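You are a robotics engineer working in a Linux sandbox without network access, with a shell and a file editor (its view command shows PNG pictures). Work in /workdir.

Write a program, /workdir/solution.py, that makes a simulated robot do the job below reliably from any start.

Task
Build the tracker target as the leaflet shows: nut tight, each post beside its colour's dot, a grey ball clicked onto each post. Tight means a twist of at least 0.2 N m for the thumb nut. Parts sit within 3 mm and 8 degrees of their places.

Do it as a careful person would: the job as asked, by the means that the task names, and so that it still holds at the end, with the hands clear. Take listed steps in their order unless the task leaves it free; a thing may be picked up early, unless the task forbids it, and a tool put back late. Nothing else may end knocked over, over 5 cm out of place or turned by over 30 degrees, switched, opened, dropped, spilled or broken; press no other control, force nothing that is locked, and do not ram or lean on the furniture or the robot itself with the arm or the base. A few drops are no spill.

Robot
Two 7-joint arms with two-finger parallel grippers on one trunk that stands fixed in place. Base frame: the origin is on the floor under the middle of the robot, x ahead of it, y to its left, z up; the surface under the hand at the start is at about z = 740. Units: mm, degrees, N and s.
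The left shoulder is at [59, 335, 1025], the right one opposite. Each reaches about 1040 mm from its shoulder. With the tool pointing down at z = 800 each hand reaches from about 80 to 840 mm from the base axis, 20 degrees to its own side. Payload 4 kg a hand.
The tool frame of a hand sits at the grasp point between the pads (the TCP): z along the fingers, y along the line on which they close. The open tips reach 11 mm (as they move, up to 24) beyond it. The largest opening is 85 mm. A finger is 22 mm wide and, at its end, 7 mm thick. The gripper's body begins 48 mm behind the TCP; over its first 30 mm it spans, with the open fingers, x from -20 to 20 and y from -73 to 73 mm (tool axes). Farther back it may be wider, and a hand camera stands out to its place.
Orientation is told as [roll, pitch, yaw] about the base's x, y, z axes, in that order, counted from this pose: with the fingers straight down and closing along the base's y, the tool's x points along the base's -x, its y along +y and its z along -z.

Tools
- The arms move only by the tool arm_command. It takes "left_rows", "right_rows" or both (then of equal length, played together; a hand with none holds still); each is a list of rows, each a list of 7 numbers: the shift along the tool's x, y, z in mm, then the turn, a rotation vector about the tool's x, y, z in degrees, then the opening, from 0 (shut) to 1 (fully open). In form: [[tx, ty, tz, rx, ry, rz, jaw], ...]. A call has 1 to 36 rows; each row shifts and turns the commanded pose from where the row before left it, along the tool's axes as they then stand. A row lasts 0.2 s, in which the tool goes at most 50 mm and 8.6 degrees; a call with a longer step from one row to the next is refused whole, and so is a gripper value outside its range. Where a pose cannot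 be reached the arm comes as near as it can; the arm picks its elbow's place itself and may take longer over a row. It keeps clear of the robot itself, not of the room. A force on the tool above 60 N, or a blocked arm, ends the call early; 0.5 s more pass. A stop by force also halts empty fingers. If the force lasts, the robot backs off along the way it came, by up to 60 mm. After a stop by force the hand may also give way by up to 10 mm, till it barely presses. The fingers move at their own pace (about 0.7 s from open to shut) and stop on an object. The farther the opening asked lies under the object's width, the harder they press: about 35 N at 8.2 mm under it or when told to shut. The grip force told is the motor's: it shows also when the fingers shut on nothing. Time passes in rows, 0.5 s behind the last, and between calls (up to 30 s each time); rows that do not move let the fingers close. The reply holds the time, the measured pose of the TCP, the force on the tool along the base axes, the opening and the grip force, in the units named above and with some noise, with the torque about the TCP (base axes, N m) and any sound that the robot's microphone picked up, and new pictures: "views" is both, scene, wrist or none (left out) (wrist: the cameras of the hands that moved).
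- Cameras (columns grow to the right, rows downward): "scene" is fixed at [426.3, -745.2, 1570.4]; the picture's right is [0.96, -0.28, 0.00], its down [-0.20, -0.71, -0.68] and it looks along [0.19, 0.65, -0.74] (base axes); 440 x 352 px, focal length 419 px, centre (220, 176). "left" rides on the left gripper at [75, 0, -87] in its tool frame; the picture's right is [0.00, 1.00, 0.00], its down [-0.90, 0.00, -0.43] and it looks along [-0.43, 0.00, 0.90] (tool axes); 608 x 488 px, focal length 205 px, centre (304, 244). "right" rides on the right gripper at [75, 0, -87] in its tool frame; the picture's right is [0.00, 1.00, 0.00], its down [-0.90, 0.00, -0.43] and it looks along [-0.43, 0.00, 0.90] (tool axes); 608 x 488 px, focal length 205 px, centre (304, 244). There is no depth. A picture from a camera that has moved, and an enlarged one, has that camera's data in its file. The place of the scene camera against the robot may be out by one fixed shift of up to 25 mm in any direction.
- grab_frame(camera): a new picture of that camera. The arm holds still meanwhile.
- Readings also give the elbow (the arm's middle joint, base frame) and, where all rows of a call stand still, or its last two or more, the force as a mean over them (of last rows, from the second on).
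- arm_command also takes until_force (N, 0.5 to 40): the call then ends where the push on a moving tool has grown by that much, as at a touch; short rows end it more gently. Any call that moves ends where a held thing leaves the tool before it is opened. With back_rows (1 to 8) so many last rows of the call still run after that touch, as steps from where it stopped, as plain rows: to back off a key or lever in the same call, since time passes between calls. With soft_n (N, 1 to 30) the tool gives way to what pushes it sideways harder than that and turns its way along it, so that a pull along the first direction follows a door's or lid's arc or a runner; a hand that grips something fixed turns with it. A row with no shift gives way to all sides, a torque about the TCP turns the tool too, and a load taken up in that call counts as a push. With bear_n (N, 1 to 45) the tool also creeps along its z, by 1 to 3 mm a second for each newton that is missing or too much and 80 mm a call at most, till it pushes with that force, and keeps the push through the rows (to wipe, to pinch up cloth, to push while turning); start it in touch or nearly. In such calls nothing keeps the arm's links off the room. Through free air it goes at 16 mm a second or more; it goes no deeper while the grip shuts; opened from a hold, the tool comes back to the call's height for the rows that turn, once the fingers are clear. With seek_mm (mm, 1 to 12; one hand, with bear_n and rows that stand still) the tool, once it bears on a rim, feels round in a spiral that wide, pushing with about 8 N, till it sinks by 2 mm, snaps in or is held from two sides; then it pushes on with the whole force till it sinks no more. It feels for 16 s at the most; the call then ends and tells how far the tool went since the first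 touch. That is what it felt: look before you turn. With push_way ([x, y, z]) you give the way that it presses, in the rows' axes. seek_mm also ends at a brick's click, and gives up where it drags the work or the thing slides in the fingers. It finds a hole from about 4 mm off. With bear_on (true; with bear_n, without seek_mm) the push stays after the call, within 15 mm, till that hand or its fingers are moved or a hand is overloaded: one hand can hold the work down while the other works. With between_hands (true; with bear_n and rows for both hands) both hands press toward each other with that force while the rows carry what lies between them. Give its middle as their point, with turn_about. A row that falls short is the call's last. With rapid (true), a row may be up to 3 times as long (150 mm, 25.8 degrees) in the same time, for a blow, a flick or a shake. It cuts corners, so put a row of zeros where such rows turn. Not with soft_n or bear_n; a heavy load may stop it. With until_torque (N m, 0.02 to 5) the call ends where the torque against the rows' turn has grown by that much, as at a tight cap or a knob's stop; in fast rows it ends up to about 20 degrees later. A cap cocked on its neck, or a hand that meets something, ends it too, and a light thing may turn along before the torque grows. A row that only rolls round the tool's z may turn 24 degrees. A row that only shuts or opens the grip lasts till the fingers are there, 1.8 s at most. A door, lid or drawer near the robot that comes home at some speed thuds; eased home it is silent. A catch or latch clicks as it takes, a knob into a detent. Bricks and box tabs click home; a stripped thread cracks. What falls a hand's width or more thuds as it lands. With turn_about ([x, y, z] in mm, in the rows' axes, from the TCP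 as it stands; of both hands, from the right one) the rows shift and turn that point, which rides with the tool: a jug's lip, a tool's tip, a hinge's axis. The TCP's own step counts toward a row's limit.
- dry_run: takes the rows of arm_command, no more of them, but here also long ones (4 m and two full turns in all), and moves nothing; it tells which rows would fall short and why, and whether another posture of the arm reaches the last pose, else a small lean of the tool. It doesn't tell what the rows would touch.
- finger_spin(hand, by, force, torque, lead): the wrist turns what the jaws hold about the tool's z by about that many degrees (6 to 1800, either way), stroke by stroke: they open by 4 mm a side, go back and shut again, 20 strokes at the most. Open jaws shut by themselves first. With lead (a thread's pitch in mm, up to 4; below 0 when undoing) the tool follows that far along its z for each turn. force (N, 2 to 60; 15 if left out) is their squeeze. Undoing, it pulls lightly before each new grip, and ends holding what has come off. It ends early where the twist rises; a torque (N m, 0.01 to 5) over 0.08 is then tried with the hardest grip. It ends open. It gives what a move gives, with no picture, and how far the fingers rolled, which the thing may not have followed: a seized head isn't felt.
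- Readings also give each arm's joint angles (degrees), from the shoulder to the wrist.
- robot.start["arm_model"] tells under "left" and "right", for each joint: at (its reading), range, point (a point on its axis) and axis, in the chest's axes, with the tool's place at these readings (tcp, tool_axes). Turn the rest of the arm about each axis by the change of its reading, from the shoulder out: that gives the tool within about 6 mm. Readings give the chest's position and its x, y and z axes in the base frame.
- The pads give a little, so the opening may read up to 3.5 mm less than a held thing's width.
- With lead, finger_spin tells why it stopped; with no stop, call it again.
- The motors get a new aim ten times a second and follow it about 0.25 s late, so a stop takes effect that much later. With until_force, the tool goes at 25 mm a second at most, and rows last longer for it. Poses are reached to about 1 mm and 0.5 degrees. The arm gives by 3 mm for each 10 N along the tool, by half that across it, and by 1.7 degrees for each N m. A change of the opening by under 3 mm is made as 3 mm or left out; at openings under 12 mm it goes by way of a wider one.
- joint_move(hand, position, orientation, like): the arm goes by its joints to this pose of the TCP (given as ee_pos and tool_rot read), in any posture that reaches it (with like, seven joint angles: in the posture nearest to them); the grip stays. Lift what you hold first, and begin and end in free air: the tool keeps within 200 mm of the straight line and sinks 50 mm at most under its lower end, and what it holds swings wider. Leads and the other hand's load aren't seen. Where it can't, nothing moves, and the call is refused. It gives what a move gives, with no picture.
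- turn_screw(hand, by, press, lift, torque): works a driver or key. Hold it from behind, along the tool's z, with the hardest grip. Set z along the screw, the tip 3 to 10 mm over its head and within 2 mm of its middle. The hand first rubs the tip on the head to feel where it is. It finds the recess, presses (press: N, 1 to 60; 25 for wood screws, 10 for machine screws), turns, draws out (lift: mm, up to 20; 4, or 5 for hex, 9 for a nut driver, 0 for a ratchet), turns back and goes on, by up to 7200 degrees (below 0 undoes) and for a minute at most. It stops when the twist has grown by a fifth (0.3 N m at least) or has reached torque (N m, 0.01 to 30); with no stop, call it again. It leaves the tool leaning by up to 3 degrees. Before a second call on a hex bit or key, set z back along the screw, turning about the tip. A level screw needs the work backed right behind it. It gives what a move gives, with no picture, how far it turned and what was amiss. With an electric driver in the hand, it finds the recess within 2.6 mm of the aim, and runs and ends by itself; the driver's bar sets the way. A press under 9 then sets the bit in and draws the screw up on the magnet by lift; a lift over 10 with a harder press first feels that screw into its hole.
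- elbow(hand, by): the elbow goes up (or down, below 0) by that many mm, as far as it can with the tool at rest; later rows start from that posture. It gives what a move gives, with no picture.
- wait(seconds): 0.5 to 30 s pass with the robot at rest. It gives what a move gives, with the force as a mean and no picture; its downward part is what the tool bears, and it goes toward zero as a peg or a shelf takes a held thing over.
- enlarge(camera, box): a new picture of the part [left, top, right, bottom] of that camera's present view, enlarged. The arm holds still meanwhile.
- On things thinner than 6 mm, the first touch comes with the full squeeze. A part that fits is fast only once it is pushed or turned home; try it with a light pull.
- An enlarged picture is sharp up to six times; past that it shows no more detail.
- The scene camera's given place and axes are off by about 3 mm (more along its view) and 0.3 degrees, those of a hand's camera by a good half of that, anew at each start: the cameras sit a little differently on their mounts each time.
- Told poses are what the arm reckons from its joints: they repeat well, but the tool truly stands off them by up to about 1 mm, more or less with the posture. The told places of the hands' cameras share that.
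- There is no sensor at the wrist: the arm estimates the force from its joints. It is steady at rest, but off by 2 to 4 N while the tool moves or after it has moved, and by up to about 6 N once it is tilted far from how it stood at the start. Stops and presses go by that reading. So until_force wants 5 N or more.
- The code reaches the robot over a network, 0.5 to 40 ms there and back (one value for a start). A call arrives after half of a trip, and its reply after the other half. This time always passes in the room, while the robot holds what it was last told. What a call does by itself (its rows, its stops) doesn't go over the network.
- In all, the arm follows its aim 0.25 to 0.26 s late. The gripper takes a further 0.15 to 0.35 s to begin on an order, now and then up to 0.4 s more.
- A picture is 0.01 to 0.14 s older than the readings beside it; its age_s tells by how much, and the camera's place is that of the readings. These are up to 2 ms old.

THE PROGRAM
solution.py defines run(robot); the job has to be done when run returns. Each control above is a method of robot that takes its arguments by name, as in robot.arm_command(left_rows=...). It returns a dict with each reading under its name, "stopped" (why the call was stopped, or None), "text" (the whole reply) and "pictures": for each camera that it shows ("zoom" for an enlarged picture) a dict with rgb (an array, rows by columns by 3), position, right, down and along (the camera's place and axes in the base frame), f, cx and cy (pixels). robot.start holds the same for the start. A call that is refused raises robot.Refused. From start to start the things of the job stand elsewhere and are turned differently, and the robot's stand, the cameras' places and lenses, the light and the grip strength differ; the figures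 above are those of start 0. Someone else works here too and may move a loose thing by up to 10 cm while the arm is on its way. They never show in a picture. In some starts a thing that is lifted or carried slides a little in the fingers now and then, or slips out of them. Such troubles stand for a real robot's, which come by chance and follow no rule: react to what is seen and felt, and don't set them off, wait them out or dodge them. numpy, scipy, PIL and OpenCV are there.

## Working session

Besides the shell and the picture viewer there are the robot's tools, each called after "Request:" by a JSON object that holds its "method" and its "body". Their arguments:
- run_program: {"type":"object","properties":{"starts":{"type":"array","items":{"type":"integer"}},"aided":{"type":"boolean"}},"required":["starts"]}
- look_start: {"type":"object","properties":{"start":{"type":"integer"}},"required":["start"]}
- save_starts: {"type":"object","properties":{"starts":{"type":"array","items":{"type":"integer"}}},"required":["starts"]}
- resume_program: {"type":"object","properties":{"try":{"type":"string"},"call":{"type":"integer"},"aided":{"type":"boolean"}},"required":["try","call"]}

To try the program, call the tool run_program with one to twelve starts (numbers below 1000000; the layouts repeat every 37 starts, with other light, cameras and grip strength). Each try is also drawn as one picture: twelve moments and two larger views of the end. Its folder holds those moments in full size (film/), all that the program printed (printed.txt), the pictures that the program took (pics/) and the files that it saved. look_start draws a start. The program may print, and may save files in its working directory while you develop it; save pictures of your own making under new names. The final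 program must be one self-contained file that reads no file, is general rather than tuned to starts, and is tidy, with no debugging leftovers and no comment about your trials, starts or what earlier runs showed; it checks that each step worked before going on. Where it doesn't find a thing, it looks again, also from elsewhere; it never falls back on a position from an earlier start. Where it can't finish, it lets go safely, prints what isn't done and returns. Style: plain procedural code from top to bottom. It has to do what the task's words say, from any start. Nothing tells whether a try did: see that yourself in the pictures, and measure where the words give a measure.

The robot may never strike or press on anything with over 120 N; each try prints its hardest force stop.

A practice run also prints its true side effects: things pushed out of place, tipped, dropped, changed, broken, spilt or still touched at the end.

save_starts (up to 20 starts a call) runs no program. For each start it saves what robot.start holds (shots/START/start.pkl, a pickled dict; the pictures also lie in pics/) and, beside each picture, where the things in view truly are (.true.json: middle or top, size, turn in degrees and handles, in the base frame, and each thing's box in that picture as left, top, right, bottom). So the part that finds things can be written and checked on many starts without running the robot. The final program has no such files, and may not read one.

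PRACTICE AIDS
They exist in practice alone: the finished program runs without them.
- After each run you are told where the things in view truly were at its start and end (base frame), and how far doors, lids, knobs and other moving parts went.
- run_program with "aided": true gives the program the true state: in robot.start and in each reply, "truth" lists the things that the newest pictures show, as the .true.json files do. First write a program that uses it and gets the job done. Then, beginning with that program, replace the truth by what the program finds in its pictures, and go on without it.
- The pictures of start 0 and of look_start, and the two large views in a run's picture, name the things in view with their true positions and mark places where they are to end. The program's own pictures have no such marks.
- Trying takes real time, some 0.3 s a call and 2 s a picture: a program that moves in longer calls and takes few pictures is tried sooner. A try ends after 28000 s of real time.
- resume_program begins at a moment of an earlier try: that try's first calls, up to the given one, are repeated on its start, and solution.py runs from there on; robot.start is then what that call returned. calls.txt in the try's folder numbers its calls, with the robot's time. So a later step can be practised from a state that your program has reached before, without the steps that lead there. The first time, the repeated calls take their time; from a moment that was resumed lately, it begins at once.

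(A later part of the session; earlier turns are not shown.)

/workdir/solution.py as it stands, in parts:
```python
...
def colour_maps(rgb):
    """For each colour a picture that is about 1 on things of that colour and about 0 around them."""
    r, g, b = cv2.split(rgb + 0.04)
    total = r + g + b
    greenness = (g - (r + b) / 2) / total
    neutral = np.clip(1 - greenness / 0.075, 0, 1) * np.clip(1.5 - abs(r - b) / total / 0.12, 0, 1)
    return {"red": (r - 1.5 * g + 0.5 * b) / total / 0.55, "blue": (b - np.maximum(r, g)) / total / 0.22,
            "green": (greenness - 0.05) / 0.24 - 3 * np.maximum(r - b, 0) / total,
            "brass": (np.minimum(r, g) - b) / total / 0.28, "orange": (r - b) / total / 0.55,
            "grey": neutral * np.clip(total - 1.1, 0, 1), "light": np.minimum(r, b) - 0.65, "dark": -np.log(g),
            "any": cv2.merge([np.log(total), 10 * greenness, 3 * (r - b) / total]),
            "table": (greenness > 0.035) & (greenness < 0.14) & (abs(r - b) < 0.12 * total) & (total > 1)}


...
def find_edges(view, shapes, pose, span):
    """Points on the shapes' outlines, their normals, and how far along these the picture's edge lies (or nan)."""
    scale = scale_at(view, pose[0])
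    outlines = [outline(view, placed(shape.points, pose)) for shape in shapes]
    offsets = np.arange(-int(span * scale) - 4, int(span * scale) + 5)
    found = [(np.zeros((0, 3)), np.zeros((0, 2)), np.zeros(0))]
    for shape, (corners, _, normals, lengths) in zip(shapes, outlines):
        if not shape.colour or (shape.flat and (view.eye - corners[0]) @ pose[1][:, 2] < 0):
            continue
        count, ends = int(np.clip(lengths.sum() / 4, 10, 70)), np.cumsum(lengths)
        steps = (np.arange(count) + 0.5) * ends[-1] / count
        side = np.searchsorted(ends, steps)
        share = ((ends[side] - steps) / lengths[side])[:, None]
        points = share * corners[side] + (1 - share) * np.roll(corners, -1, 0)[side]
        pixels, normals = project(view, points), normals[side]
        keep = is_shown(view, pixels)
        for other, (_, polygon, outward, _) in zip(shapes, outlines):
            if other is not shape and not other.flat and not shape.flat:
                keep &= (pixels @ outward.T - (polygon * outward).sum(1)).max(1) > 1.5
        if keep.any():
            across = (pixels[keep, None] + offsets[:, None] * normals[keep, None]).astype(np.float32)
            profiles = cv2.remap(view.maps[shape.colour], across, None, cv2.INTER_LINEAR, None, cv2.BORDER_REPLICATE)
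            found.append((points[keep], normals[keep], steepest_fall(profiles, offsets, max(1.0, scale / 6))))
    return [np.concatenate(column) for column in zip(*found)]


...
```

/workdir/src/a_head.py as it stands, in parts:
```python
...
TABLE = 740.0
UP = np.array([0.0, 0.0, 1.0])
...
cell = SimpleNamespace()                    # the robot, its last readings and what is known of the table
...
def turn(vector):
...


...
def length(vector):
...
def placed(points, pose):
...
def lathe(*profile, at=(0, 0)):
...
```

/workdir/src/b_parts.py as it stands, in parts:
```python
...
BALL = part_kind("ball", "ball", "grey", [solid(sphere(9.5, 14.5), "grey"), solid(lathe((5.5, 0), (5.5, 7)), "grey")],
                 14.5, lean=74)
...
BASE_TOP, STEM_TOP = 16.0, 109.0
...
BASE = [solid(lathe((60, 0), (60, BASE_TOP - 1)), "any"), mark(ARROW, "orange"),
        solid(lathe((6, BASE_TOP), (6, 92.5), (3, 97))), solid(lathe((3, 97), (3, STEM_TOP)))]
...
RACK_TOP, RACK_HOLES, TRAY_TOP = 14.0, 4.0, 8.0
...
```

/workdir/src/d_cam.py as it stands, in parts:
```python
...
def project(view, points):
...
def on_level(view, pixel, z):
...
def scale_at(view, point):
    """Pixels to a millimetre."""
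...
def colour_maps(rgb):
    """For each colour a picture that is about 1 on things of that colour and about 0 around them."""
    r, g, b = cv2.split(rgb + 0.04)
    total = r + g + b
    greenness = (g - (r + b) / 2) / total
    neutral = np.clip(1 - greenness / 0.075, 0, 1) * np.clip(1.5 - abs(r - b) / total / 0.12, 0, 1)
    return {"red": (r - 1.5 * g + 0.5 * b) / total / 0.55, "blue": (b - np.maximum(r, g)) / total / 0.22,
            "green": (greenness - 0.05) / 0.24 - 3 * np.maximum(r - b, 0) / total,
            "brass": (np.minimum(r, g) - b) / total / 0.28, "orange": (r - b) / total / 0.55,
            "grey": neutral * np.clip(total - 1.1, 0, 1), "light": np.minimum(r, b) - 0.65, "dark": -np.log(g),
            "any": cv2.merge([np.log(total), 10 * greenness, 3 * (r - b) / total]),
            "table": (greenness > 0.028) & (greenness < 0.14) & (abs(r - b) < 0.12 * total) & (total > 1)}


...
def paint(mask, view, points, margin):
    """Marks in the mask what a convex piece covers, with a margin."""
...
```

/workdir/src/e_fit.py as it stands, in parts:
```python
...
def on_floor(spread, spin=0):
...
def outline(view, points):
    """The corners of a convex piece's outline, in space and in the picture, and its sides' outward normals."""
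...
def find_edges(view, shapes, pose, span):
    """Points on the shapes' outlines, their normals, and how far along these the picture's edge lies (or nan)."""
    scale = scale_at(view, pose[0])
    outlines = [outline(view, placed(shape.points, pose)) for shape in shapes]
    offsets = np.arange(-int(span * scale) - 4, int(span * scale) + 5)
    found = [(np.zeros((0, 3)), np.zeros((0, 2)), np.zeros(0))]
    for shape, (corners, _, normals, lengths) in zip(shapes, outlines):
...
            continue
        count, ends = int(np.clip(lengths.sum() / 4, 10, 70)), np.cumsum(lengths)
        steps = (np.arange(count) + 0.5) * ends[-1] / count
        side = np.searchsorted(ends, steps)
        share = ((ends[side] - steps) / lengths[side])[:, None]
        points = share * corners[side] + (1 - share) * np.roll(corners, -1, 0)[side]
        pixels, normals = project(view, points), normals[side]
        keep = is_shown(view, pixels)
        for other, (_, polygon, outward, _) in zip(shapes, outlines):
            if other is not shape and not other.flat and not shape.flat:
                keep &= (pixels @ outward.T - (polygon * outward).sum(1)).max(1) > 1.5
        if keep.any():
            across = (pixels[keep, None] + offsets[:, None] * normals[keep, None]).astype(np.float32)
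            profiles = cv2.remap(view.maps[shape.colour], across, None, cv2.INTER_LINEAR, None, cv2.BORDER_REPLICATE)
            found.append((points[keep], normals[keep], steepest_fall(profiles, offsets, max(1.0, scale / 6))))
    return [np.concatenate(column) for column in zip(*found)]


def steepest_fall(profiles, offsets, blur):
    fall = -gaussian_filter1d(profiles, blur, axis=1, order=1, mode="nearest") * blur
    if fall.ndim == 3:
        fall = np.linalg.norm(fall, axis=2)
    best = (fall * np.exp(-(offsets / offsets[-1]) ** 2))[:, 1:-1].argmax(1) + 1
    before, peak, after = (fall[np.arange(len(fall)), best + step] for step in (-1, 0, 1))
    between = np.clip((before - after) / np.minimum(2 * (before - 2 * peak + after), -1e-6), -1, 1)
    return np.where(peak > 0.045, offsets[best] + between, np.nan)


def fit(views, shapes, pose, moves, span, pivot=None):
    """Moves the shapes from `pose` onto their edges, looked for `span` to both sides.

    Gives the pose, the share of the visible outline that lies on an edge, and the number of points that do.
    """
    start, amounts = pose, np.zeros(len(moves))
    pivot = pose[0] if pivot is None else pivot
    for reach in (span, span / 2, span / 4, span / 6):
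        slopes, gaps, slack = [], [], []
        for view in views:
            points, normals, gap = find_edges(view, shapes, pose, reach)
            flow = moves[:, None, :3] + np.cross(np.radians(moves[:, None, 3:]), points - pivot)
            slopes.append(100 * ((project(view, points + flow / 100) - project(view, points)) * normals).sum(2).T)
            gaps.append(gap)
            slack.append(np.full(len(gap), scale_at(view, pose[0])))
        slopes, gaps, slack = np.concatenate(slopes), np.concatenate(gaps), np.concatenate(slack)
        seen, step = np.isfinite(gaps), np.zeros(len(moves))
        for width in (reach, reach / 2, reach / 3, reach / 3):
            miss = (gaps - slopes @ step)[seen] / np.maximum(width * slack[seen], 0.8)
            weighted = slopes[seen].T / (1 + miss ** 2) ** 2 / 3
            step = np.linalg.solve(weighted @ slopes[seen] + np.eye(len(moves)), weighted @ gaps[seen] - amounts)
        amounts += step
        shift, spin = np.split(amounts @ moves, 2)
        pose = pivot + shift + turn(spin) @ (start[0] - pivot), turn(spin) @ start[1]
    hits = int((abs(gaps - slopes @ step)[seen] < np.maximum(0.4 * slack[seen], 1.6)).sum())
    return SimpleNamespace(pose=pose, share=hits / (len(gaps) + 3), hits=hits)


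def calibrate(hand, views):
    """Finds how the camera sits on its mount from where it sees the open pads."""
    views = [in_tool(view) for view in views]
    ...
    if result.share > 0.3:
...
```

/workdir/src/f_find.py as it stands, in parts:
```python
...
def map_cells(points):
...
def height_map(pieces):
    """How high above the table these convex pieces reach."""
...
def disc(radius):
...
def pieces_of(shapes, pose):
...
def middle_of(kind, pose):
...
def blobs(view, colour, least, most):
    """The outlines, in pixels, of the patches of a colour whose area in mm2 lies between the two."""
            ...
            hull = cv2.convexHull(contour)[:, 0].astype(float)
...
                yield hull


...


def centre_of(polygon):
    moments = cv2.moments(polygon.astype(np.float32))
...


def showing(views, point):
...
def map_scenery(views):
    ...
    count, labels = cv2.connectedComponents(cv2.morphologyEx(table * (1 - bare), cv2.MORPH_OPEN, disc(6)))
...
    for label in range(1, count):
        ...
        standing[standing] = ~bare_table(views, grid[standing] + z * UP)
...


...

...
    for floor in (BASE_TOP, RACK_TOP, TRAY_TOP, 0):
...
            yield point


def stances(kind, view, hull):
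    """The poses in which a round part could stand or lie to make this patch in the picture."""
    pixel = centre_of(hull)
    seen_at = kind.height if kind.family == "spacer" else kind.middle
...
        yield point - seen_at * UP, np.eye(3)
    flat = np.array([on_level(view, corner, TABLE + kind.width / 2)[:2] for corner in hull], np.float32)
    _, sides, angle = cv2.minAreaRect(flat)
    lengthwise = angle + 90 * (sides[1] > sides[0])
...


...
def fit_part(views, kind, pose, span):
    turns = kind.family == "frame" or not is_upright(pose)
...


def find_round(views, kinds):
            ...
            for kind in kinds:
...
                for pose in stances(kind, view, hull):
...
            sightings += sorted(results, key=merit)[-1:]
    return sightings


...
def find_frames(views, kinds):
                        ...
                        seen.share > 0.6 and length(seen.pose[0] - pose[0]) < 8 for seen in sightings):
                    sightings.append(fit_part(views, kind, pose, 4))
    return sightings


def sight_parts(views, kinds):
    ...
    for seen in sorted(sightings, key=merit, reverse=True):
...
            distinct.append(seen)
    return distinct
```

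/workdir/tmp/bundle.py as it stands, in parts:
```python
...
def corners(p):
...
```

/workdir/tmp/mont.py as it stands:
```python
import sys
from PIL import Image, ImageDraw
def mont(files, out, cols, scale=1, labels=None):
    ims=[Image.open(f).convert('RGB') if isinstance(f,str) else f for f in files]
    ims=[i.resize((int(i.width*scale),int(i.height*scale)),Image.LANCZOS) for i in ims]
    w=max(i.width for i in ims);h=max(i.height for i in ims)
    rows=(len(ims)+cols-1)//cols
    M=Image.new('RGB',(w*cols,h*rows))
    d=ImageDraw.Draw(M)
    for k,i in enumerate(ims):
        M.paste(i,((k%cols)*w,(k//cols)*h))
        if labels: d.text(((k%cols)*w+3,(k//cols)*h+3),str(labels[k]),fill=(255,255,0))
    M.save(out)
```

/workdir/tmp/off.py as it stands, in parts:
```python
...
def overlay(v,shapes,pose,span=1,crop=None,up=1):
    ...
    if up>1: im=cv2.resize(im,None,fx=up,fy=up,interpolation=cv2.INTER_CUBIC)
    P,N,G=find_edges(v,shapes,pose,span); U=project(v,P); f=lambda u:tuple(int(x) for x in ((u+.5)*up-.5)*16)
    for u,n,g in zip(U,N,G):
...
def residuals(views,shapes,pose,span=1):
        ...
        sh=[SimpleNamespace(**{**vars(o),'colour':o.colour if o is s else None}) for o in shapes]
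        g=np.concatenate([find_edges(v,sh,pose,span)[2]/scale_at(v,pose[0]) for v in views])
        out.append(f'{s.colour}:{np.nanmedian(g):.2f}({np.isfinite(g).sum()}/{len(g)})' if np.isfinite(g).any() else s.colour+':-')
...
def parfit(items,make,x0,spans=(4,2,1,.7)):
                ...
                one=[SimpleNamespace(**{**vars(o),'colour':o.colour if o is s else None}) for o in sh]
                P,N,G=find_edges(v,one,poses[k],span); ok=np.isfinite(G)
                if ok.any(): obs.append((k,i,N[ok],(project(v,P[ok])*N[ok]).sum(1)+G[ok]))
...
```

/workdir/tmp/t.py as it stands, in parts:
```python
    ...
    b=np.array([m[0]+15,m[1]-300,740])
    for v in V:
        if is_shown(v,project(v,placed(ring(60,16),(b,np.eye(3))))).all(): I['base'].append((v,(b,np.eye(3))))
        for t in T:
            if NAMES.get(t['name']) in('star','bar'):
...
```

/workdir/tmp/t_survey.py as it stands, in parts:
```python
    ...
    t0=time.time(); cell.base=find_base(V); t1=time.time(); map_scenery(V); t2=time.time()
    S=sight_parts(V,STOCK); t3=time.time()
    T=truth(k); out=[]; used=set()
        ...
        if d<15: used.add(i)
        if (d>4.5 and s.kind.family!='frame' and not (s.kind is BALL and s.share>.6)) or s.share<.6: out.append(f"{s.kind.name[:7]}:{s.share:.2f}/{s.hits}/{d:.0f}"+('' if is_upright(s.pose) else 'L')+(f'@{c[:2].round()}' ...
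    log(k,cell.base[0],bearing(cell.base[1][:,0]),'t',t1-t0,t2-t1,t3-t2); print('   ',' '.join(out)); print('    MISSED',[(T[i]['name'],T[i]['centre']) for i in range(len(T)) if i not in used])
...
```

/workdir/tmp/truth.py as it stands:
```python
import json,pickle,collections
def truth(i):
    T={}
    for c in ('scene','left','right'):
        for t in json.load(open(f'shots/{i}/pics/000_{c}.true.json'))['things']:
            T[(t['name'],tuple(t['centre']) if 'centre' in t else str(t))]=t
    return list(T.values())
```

View /workdir/tmp/a.png

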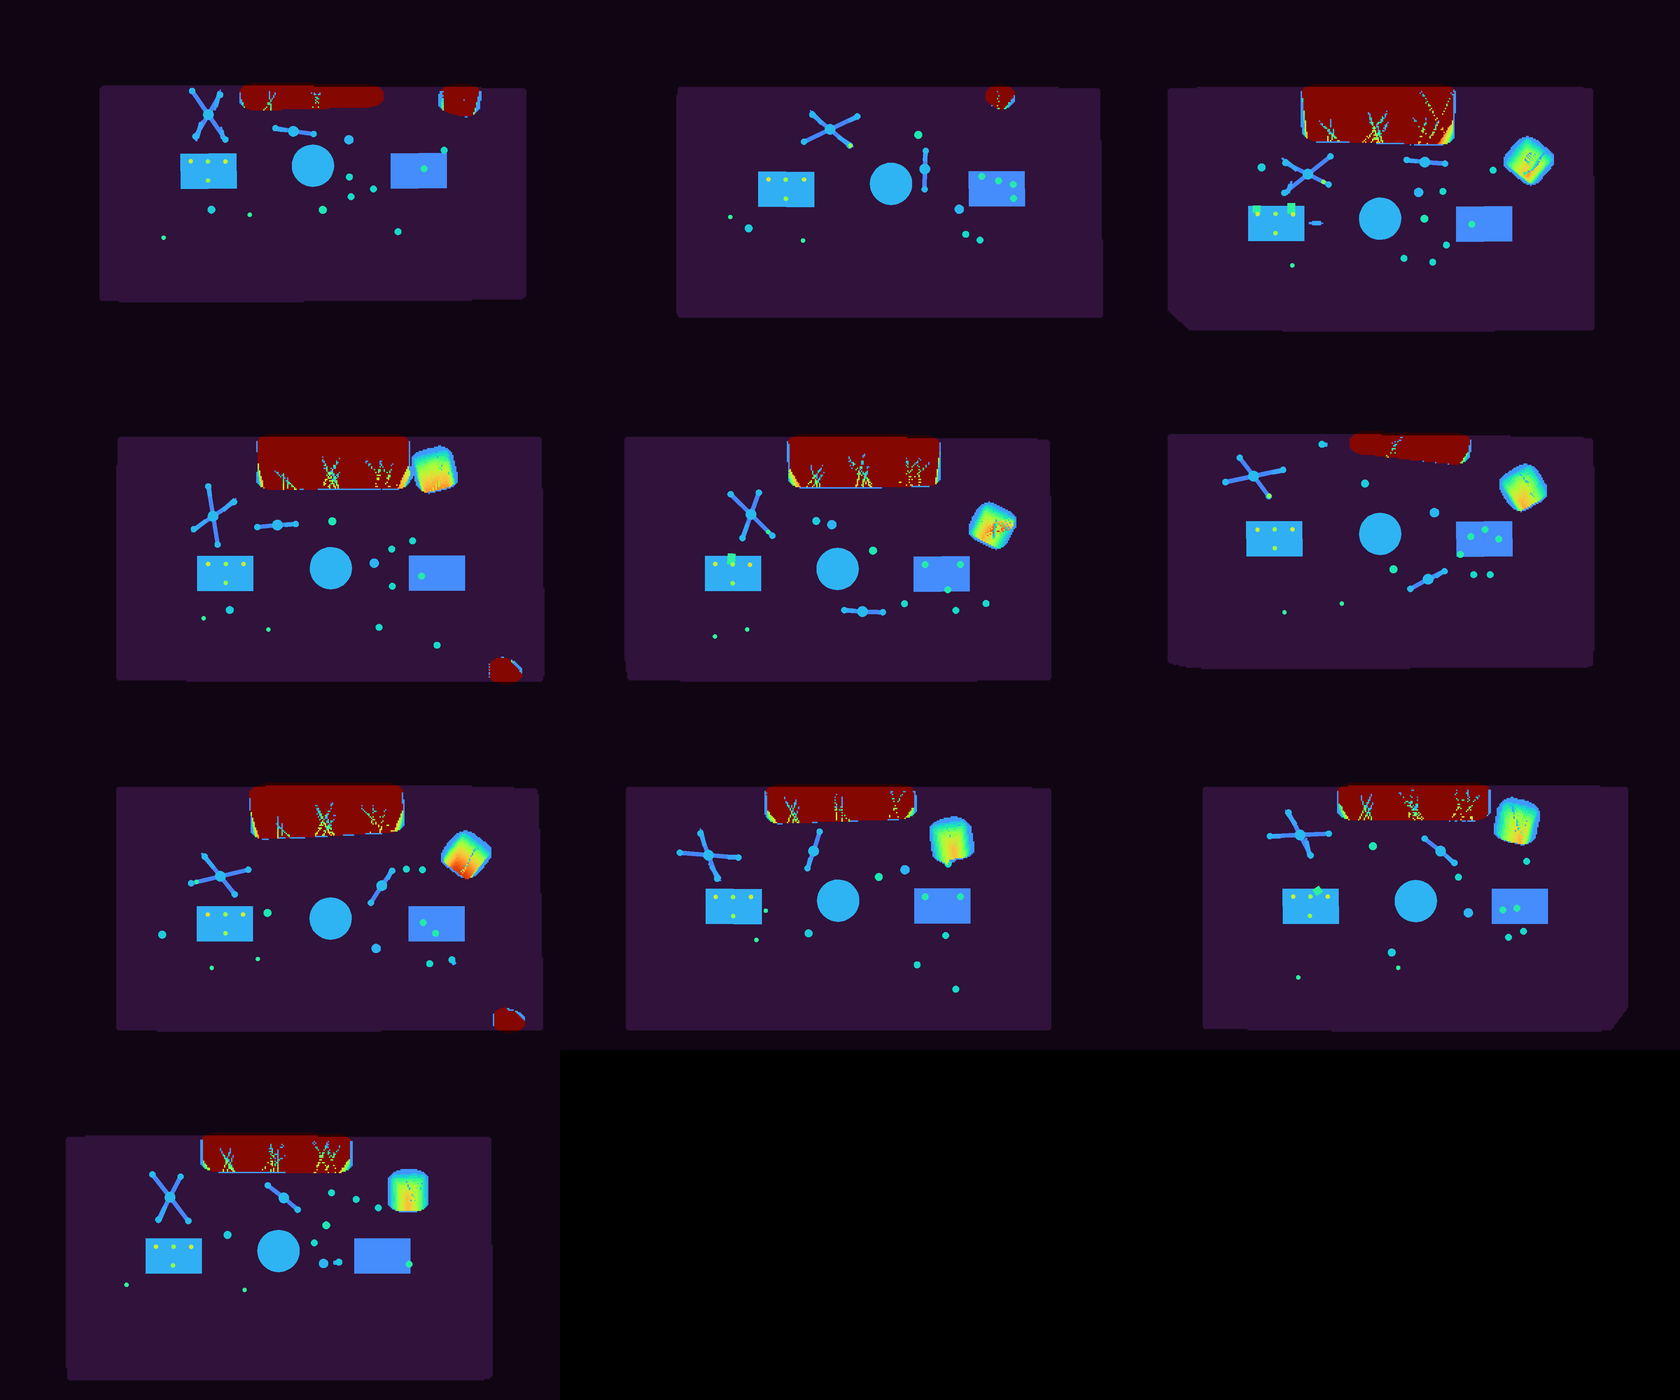

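```bash
cd /workdir; python - <<'E'
import re
s=open('/workdir/src/f_find.py').read()
s=s.replace('''    seen_at = kind.height if kind.family == "spacer" else kind.middle
    for above in {seen_at, seen_at - (RACK_TOP - RACK_HOLES) * (kind.family == "post")}:
        for point, floor in floor_under(view, pixel, above):
            if above == seen_at or floor == RACK_TOP:
                yield point - seen_at * UP, np.eye(3)
''','''    seen_at = kind.height if kind.family == "spacer" else kind.middle
    sunk = RACK_TOP - RACK_HOLES if kind.family == "post" else 0
    for point in floor_under(view, pixel, seen_at, sunk):
        yield point - seen_at * UP, np.eye(3)
''')
s=s.replace('''def floor_under(view, pixel, above):
    """The point where a pixel's ray comes within `above` of what things can stand on, and that floor's height."""
    for floor in (BASE_TOP, RACK_TOP, TRAY_TOP, 0):
        point = on_level(view, pixel, TABLE + floor + above)
        if cell.floor[map_cells(point)] == floor and cell.table[map_cells(point)] and not cell.strange[map_cells(point)]:
            yield point, floor
''','''def floor_under(view, pixel, above, sunk=0):
    """Where a pixel's ray passes `above` the foot of a thing that stands there, `sunk` into the rack if on that."""
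    for floor in (BASE_TOP, RACK_TOP, TRAY_TOP, 0):
        point = on_level(view, pixel, TABLE + floor + above - sunk * (floor == RACK_TOP))
        if cell.floor[map_cells(point)] == floor and cell.table[map_cells(point)]:
            yield point
''')
s=s.replace('for point, _ in floor_under','for point in floor_under')
s=s.replace('''    cell.table = np.kron(table, np.ones((coarse, coarse), np.uint8))
    cell.floor = np.maximum(height_map(floors), np.kron(other, np.ones((coarse, coarse), np.uint8)))
    cell.strange = np.kron(other > 0, np.ones((coarse, coarse), bool))
''','''    fine = np.ones((coarse, coarse), np.uint8)
    cell.table = np.kron(table * (other == 0), fine)
    cell.floor = np.maximum(height_map(floors), np.kron(cv2.morphologyEx(other, cv2.MORPH_CLOSE, disc(4)), fine))
''')
s=s.replace('floors, other, cell.rack = pieces_of(BASE[:1], cell.base), np.zeros_like(bare), None','floors, other = [placed(lathe((60, 0), (60, BASE_TOP)), cell.base)], np.zeros_like(bare)')
s=s.replace('''                for pose in stances(kind, view, hull):
                    results.append(fit_part(showing(views, middle_of(kind, pose)), kind, pose, 5))
                    results[-1].kind = kind
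''','''                face = next(shape.points for shape in kind.shapes if shape.colour == kind.colour)
                for pose in stances(kind, view, hull):
                    if area(hull) > 0.5 * area(outline(view, placed(face, pose))[1]):
                        results.append(fit_part(showing(views, middle_of(kind, pose)) or [view], kind, pose, 5))
''')
s=s.replace('''                    sightings.append(fit_part(views, kind, pose, 4))
                    sightings[-1].kind = kind
''','''                    sightings.append(fit_part(views, kind, pose, 4))
''')
s=s.replace('''    return fit(views, kind.shapes, pose, on_floor(span, 4 * span * turns), span, middle_of(kind, pose))
''','''    result = fit(views, kind.shapes, pose, on_floor(span, 4 * span * turns), span, middle_of(kind, pose))
    return SimpleNamespace(kind=kind, **vars(result))
''')
s=s.replace('''            flat = np.array([on_level(view, pixel, TABLE + 12)[:2] for pixel in hull], np.float32)
            if least < cv2.contourArea(flat) < most:
''','''            if least < area(np.array([on_level(view, pixel, TABLE + 12)[:2] for pixel in hull])) < most:
''')
s=s.replace('''def centre_of(polygon):''','''def area(polygon):
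    return cv2.contourArea(polygon.astype(np.float32))


def centre_of(polygon):''')
s=s.replace('''        middle = middle_of(seen.kind, seen.pose)
        if seen.share > 0.3 and all(length((middle - middle_of(other.kind, other.pose))[:2]) > 14 for other in distinct):
            distinct.append(seen)
''','''        taken = height_map([piece for other in distinct for piece in pieces_of(other.kind.shapes, other.pose)])
        if seen.share > 0.3 and not taken[map_cells(middle_of(seen.kind, seen.pose))]:
            distinct.append(seen)
''')
s=s.replace('''    for view in views:
        for hull in blobs(view, kinds[0].colour, least, most):''','''    for view in views:
        for hull in blobs(view, kinds[0].colour, least, most):''')
open('/workdir/src/f_find.py','w').write(s)
s=open('/workdir/src/e_fit.py').read()
s=s.replace('''        if not shape.colour or (shape.flat and (view.eye - corners[0]) @ pose[1][:, 2] < 0):
            continue
''','''        too_small = shape.colour == "any" and lengths.sum() < 60
        if not shape.colour or too_small or (shape.flat and (view.eye - corners[0]) @ pose[1][:, 2] < 0):
            continue
''')
open('/workdir/src/e_fit.py','w').write(s)
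s=open('/workdir/src/d_cam.py').read()
s=s.replace('(greenness > 0.035)','(greenness > 0.028)')
open('/workdir/src/d_cam.py','w').write(s)
s=open('tmp/t_survey.py').read()
s=s.replace('''        out.append(f"{s.kind.name[:7]}''','''        if (d>4.5 and s.kind.family!='frame' and not (s.kind is BALL and s.share>.6)) or s.share<.6: out.append(f"{s.kind.name[:7]}''')
open('tmp/t_survey.py','w').write(s)
E
python tmp/t_survey.py; python - <<'E'
exec(open('/workdir/tmp/off.py').read())
import collections
c=collections.Counter()
for k in range(37):
    m=np.mean([t['centre'] for t in truth(k) if t['name']=='medium post'],0); c[(int(m[0]+15),int(m[1]-300))]+=1
print(sorted(c.items()))
E
```

```text
0 [726.08, -94.51, 740.0] -0.43 t 0.88 0.14 3.1
    short s:0.50/14/323L@[ 677. -118.] thumb n:0.37/14/158L@[682. -93.]
    MISSED []
13 [674.36, -146.5, 740.0] 0.18 t 1.15 0.12 3.21
    red pos:0.46/18/281L@[ 637. -147.]
    MISSED []
16 [574.53, 56.12, 740.0] 1.63 t 1.66 0.17 3.62
    green p:0.56/70/2 blue po:0.52/28/1 green p:0.52/59/1 long sp:0.48/24/382L@[604. 310.] short s:0.47/24/126L@[602. 354.] short s:0.46/23/120L@[602. 409.] short s:0.39/20/356L@[605.  59.] short s:0.30/10/475L@[459.  -2.]
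    MISSED []
22 [576.2, -145.8, 740.0] -0.28 t 1.25 0.18 3.62
    green p:0.56/78/2 green p:0.55/49/1 red pos:0.48/28/230L@[ 539. -149.] short s:0.48/24/310L@[ 605. -127.] ball:0.40/17/315L@[396.  33.] short s:0.39/21/348L@[ 552. -190.] ball:0.34/14/183L@[ 716. -159.]
    MISSED []
24 [573.88, 6.44, 740.0] 0.19 t 0.65 0.17 4.05
    blue po:0.55/32/1 blue po:0.52/48/2 green p:0.46/65/2 short s:0.47/27/134L@[604. -12.] green p:0.42/33/2 long sp:0.46/12/407L@[603. 310.] ball:0.37/13/557@[376. 362.] thumb n:0.42/15/169L@[534.   5.] ball:0.38/15/547L@[375. 351.] ball:0.37/18/458L@[395. 265.] short s:0.34/10/120L@[604.  18.]
    MISSED []
33 [674.17, 56.15, 740.0] 0.28 t 0.78 0.14 4.46
    ball:0.59/32/2 ball:0.59/23/2 ball:0.58/22/47@[ 659. -283.] ball:0.55/41/2 short s:0.45/24/203L@[628.  33.] ball:0.40/17/525L@[447. 322.] ball:0.38/23/498L@[930. 220.] short s:0.38/20/117L@[717.  46.]
    MISSED []
34 [575.07, -145.19, 740.0] -0.34 t 0.85 0.18 3.69
    short s:0.43/22/467L@[ 605. -124.] thumb n:0.43/21/142L@[ 534. -142.] short s:0.40/29/484L@[ 616. -140.] long sp:0.39/12/226L@[ 555. -188.] ball:0.33/15/475L@[457.  54.]
    MISSED []
36 [626.29, 4.63, 740.0] -0.3 t 1.87 0.16 3.33
    blue po:0.60/25/1 ball:0.53/18/4 green p:0.50/19/1 red pos:0.41/30/205L@[588.   7.] short s:0.33/3/146L@[657.  16.] short s:0.31/16/162L@[668.   4.]
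    MISSED []
8 [624.93, -45.59, 740.0] 0.2 t 1.54 0.17 4.16
    blue po:0.58/39/2 green p:0.58/30/1 green p:0.53/29/3 blue po:0.53/20/1 ball:0.40/17/254L@[793.  67.] short s:0.33/17/203L@[668. -45.] ball:0.32/13/534L@[401. 281.] short s:0.32/6/275L@[654. 235.]
    MISSED []
9 [625.15, 3.6, 740.0] -0.23 t 1.43 0.19 4.09
    green p:0.59/22/2 ball:0.57/46/1 red pos:0.54/19/1 ball:0.40/17/71L@[ 704. -141.] short s:0.36/19/136L@[668.  16.] short s:0.34/22/151L@[668.   1.]
    MISSED []
[((575, -145), 5), ((575, -95), 3), ((575, -45), 1), ((575, 5), 4), ((575, 55), 1), ((625, -145), 2), ((625, -95), 2), ((625, -45), 3), ((625, 5), 6), ((625, 55), 1), ((675, -145), 1), ((675, -95), 1), ((675, -45), 5), ((675, 55), 1), ((725, -95), 1)]
```

```bash
cd /workdir; python - <<'E'
s=open('/workdir/src/e_fit.py').read()
s=s.replace('''    """Points on the shapes' outlines, their normals, and how far along these the picture's edge lies (or nan)."""''','''    """Points on the shapes' outlines, their normals, how far along these an edge lies, and how clear it is."""''')
s=s.replace('found = [(np.zeros((0, 3)), np.zeros((0, 2)), np.zeros(0))]','found = [(np.zeros((0, 3)), np.zeros((0, 2)), np.zeros(0), np.zeros(0))]')
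s=s.replace('normals[keep], steepest_fall(','normals[keep], *steepest_fall(')
s=s.replace('''    return np.where(peak > 0.045, offsets[best] + between, np.nan)''','''    return offsets[best] + between, np.clip((peak - 0.03) / 0.08, 0, 1)''')
a=s.index('        slopes, gaps, slack = [], [], []'); b=s.index('def calibrate')
s=s[:a]+'''        found = []
        for view in views:
            points, normals, gaps, clear = find_edges(view, shapes, pose, reach)
            flow = moves[:, None, :3] + np.cross(np.radians(moves[:, None, 3:]), points - pivot)
            slopes = 100 * ((project(view, points + flow / 100) - project(view, points)) * normals).sum(2).T
            found.append((slopes, gaps, clear, np.full(len(gaps), scale_at(view, pose[0]))))
        slopes, gaps, clear, scale = (np.concatenate(column) for column in zip(*found))
        step = np.zeros(len(moves))
        for width in (reach, reach / 2, reach / 3, reach / 3):
            miss = (gaps - slopes @ step) / np.maximum(width * scale, 1.5)
            weighted = slopes.T * clear / (1 + miss ** 2) ** 2 / 3
            step = np.linalg.solve(weighted @ slopes + np.eye(len(moves)), weighted @ gaps - amounts)
        amounts += step
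        shift, spin = np.split(amounts @ moves, 2)
        pose = pivot + shift + turn(spin) @ (start[0] - pivot), turn(spin) @ start[1]
    hits = clear @ np.exp(-((gaps - slopes @ step) / np.maximum(0.5 * scale, 2.6)) ** 4)
    return SimpleNamespace(pose=pose, share=hits / (len(gaps) + 3), hits=hits)


'''+s[b:]
open('/workdir/src/e_fit.py','w').write(s)
s=open('tmp/off.py').read()
s=s.replace("P,N,G=find_edges(v,shapes,pose,span);","P,N,G,C=find_edges(v,shapes,pose,span); G=np.where(C>.2,G,np.nan);")
s=s.replace("P,N,G=find_edges(v,one,poses[k],span); ok=np.isfinite(G)","P,N,G,C=find_edges(v,one,poses[k],span); ok=C>.2")
s=s.replace("g=np.concatenate([find_edges(v,sh,pose,span)[2]/scale_at(v,pose[0]) for v in views])","g=np.concatenate([np.where(e[3]>.2,e[2],np.nan)/scale_at(v,pose[0]) for v in views for e in [find_edges(v,sh,pose,span)]])")
open('tmp/off.py','w').write(s)
s=open('tmp/t_survey.py').read()
s=s.replace("    S=sight_parts","    for v in V:\n        for sh in BASE[1:]: paint(v.hidden,v,placed(sh.points,cell.base),1.5)\n    S=sight_parts").replace("{s.hits}","{s.hits:.0f}").replace("or s.share<.6:","or s.share<.68:")
open('tmp/t_survey.py','w').write(s)
E
python tmp/t_survey.py
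```

```text
0 [726.07, -94.47, 740.0] -0.11 t 1.51 0.21 4.66
    short s:0.36/10/322L@[ 677. -117.] ball:0.31/10/303@[ 338. -110.] short s:0.31/14/317L@[765. -75.]
    MISSED []
13 [674.34, -146.46, 740.0] 0.24 t 1.68 0.19 4.7
    short s:0.46/24/439L@[ 717. -145.] ball:0.33/10/604@[286. 194.] ball:0.34/19/223L@[ 825. -223.] ball:0.32/21/211L@[ 828. -239.]
    MISSED []
16 [575.23, 55.67, 740.0] 1.27 t 2.7 0.27 5.77
    short s:0.47/24/147L@[602. 309.] short s:0.47/24/126L@[602. 353.] short s:0.46/23/120L@[602. 409.] short s:0.43/22/356L@[605.  59.] short s:0.32/10/631L@[ 559. -216.]
    MISSED []
22 [576.21, -145.86, 740.0] -0.05 t 2.06 0.27 5.77
    ball:0.63/44/4L short s:0.48/24/310L@[ 605. -127.] ball:0.32/13/305@[395.  23.] short s:0.36/35/348L@[ 618. -163.] long sp:0.34/18/162L@[ 551. -183.]
    MISSED []
24 [573.91, 6.49, 740.0] 0.27 t 1.21 0.27 6.42
    green p:0.66/51/2 short s:0.49/28/134L@[604. -12.] short s:0.46/23/268L@[602. 310.] ball:0.38/13/557@[376. 362.] short s:0.42/12/119L@[603.  19.] ball:0.39/15/546L@[375. 351.] short s:0.36/22/110L@[616.  16.]
    MISSED []
33 [674.11, 56.04, 740.0] -0.08 t 1.17 0.22 6.35
    ball:0.46/25/502@[932. 223.] short s:0.49/26/117L@[717.  45.] short s:0.45/24/107L@[717.  76.] short s:0.42/18/202L@[630.  30.] ball:0.36/13/525@[447. 323.] ball:0.32/18/253@[624.  79.]
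    MISSED []
34 [574.96, -145.12, 740.0] -0.25 t 1.38 0.24 5.81
    short s:0.47/24/467L@[ 604. -124.] short s:0.45/32/485L@[ 616. -140.] ball:0.37/14/476@[457.  55.]
    MISSED []
36 [626.17, 4.67, 740.0] -0.25 t 2.09 0.2 5.02
    green p:0.65/35/5 ball:0.59/20/4 short s:0.45/23/156L@[668.  16.]
    MISSED []
8 [624.93, -45.54, 740.0] 0.26 t 2.3 0.24 5.04
    ball:0.46/19/254L@[793.  66.] ball:0.35/12/535@[401. 282.] short s:0.39/20/202L@[667. -44.] short s:0.36/20/290L@[652. 255.] short s:0.32/5/274L@[655. 233.] long sp:0.32/18/239L@[568. 182.]
    MISSED []
9 [625.05, 3.54, 740.0] -0.04 t 1.77 0.25 4.52
    red pos:0.62/22/1 short s:0.46/24/136L@[668.  16.] short s:0.39/24/152L@[668.  -0.]
    MISSED []
```

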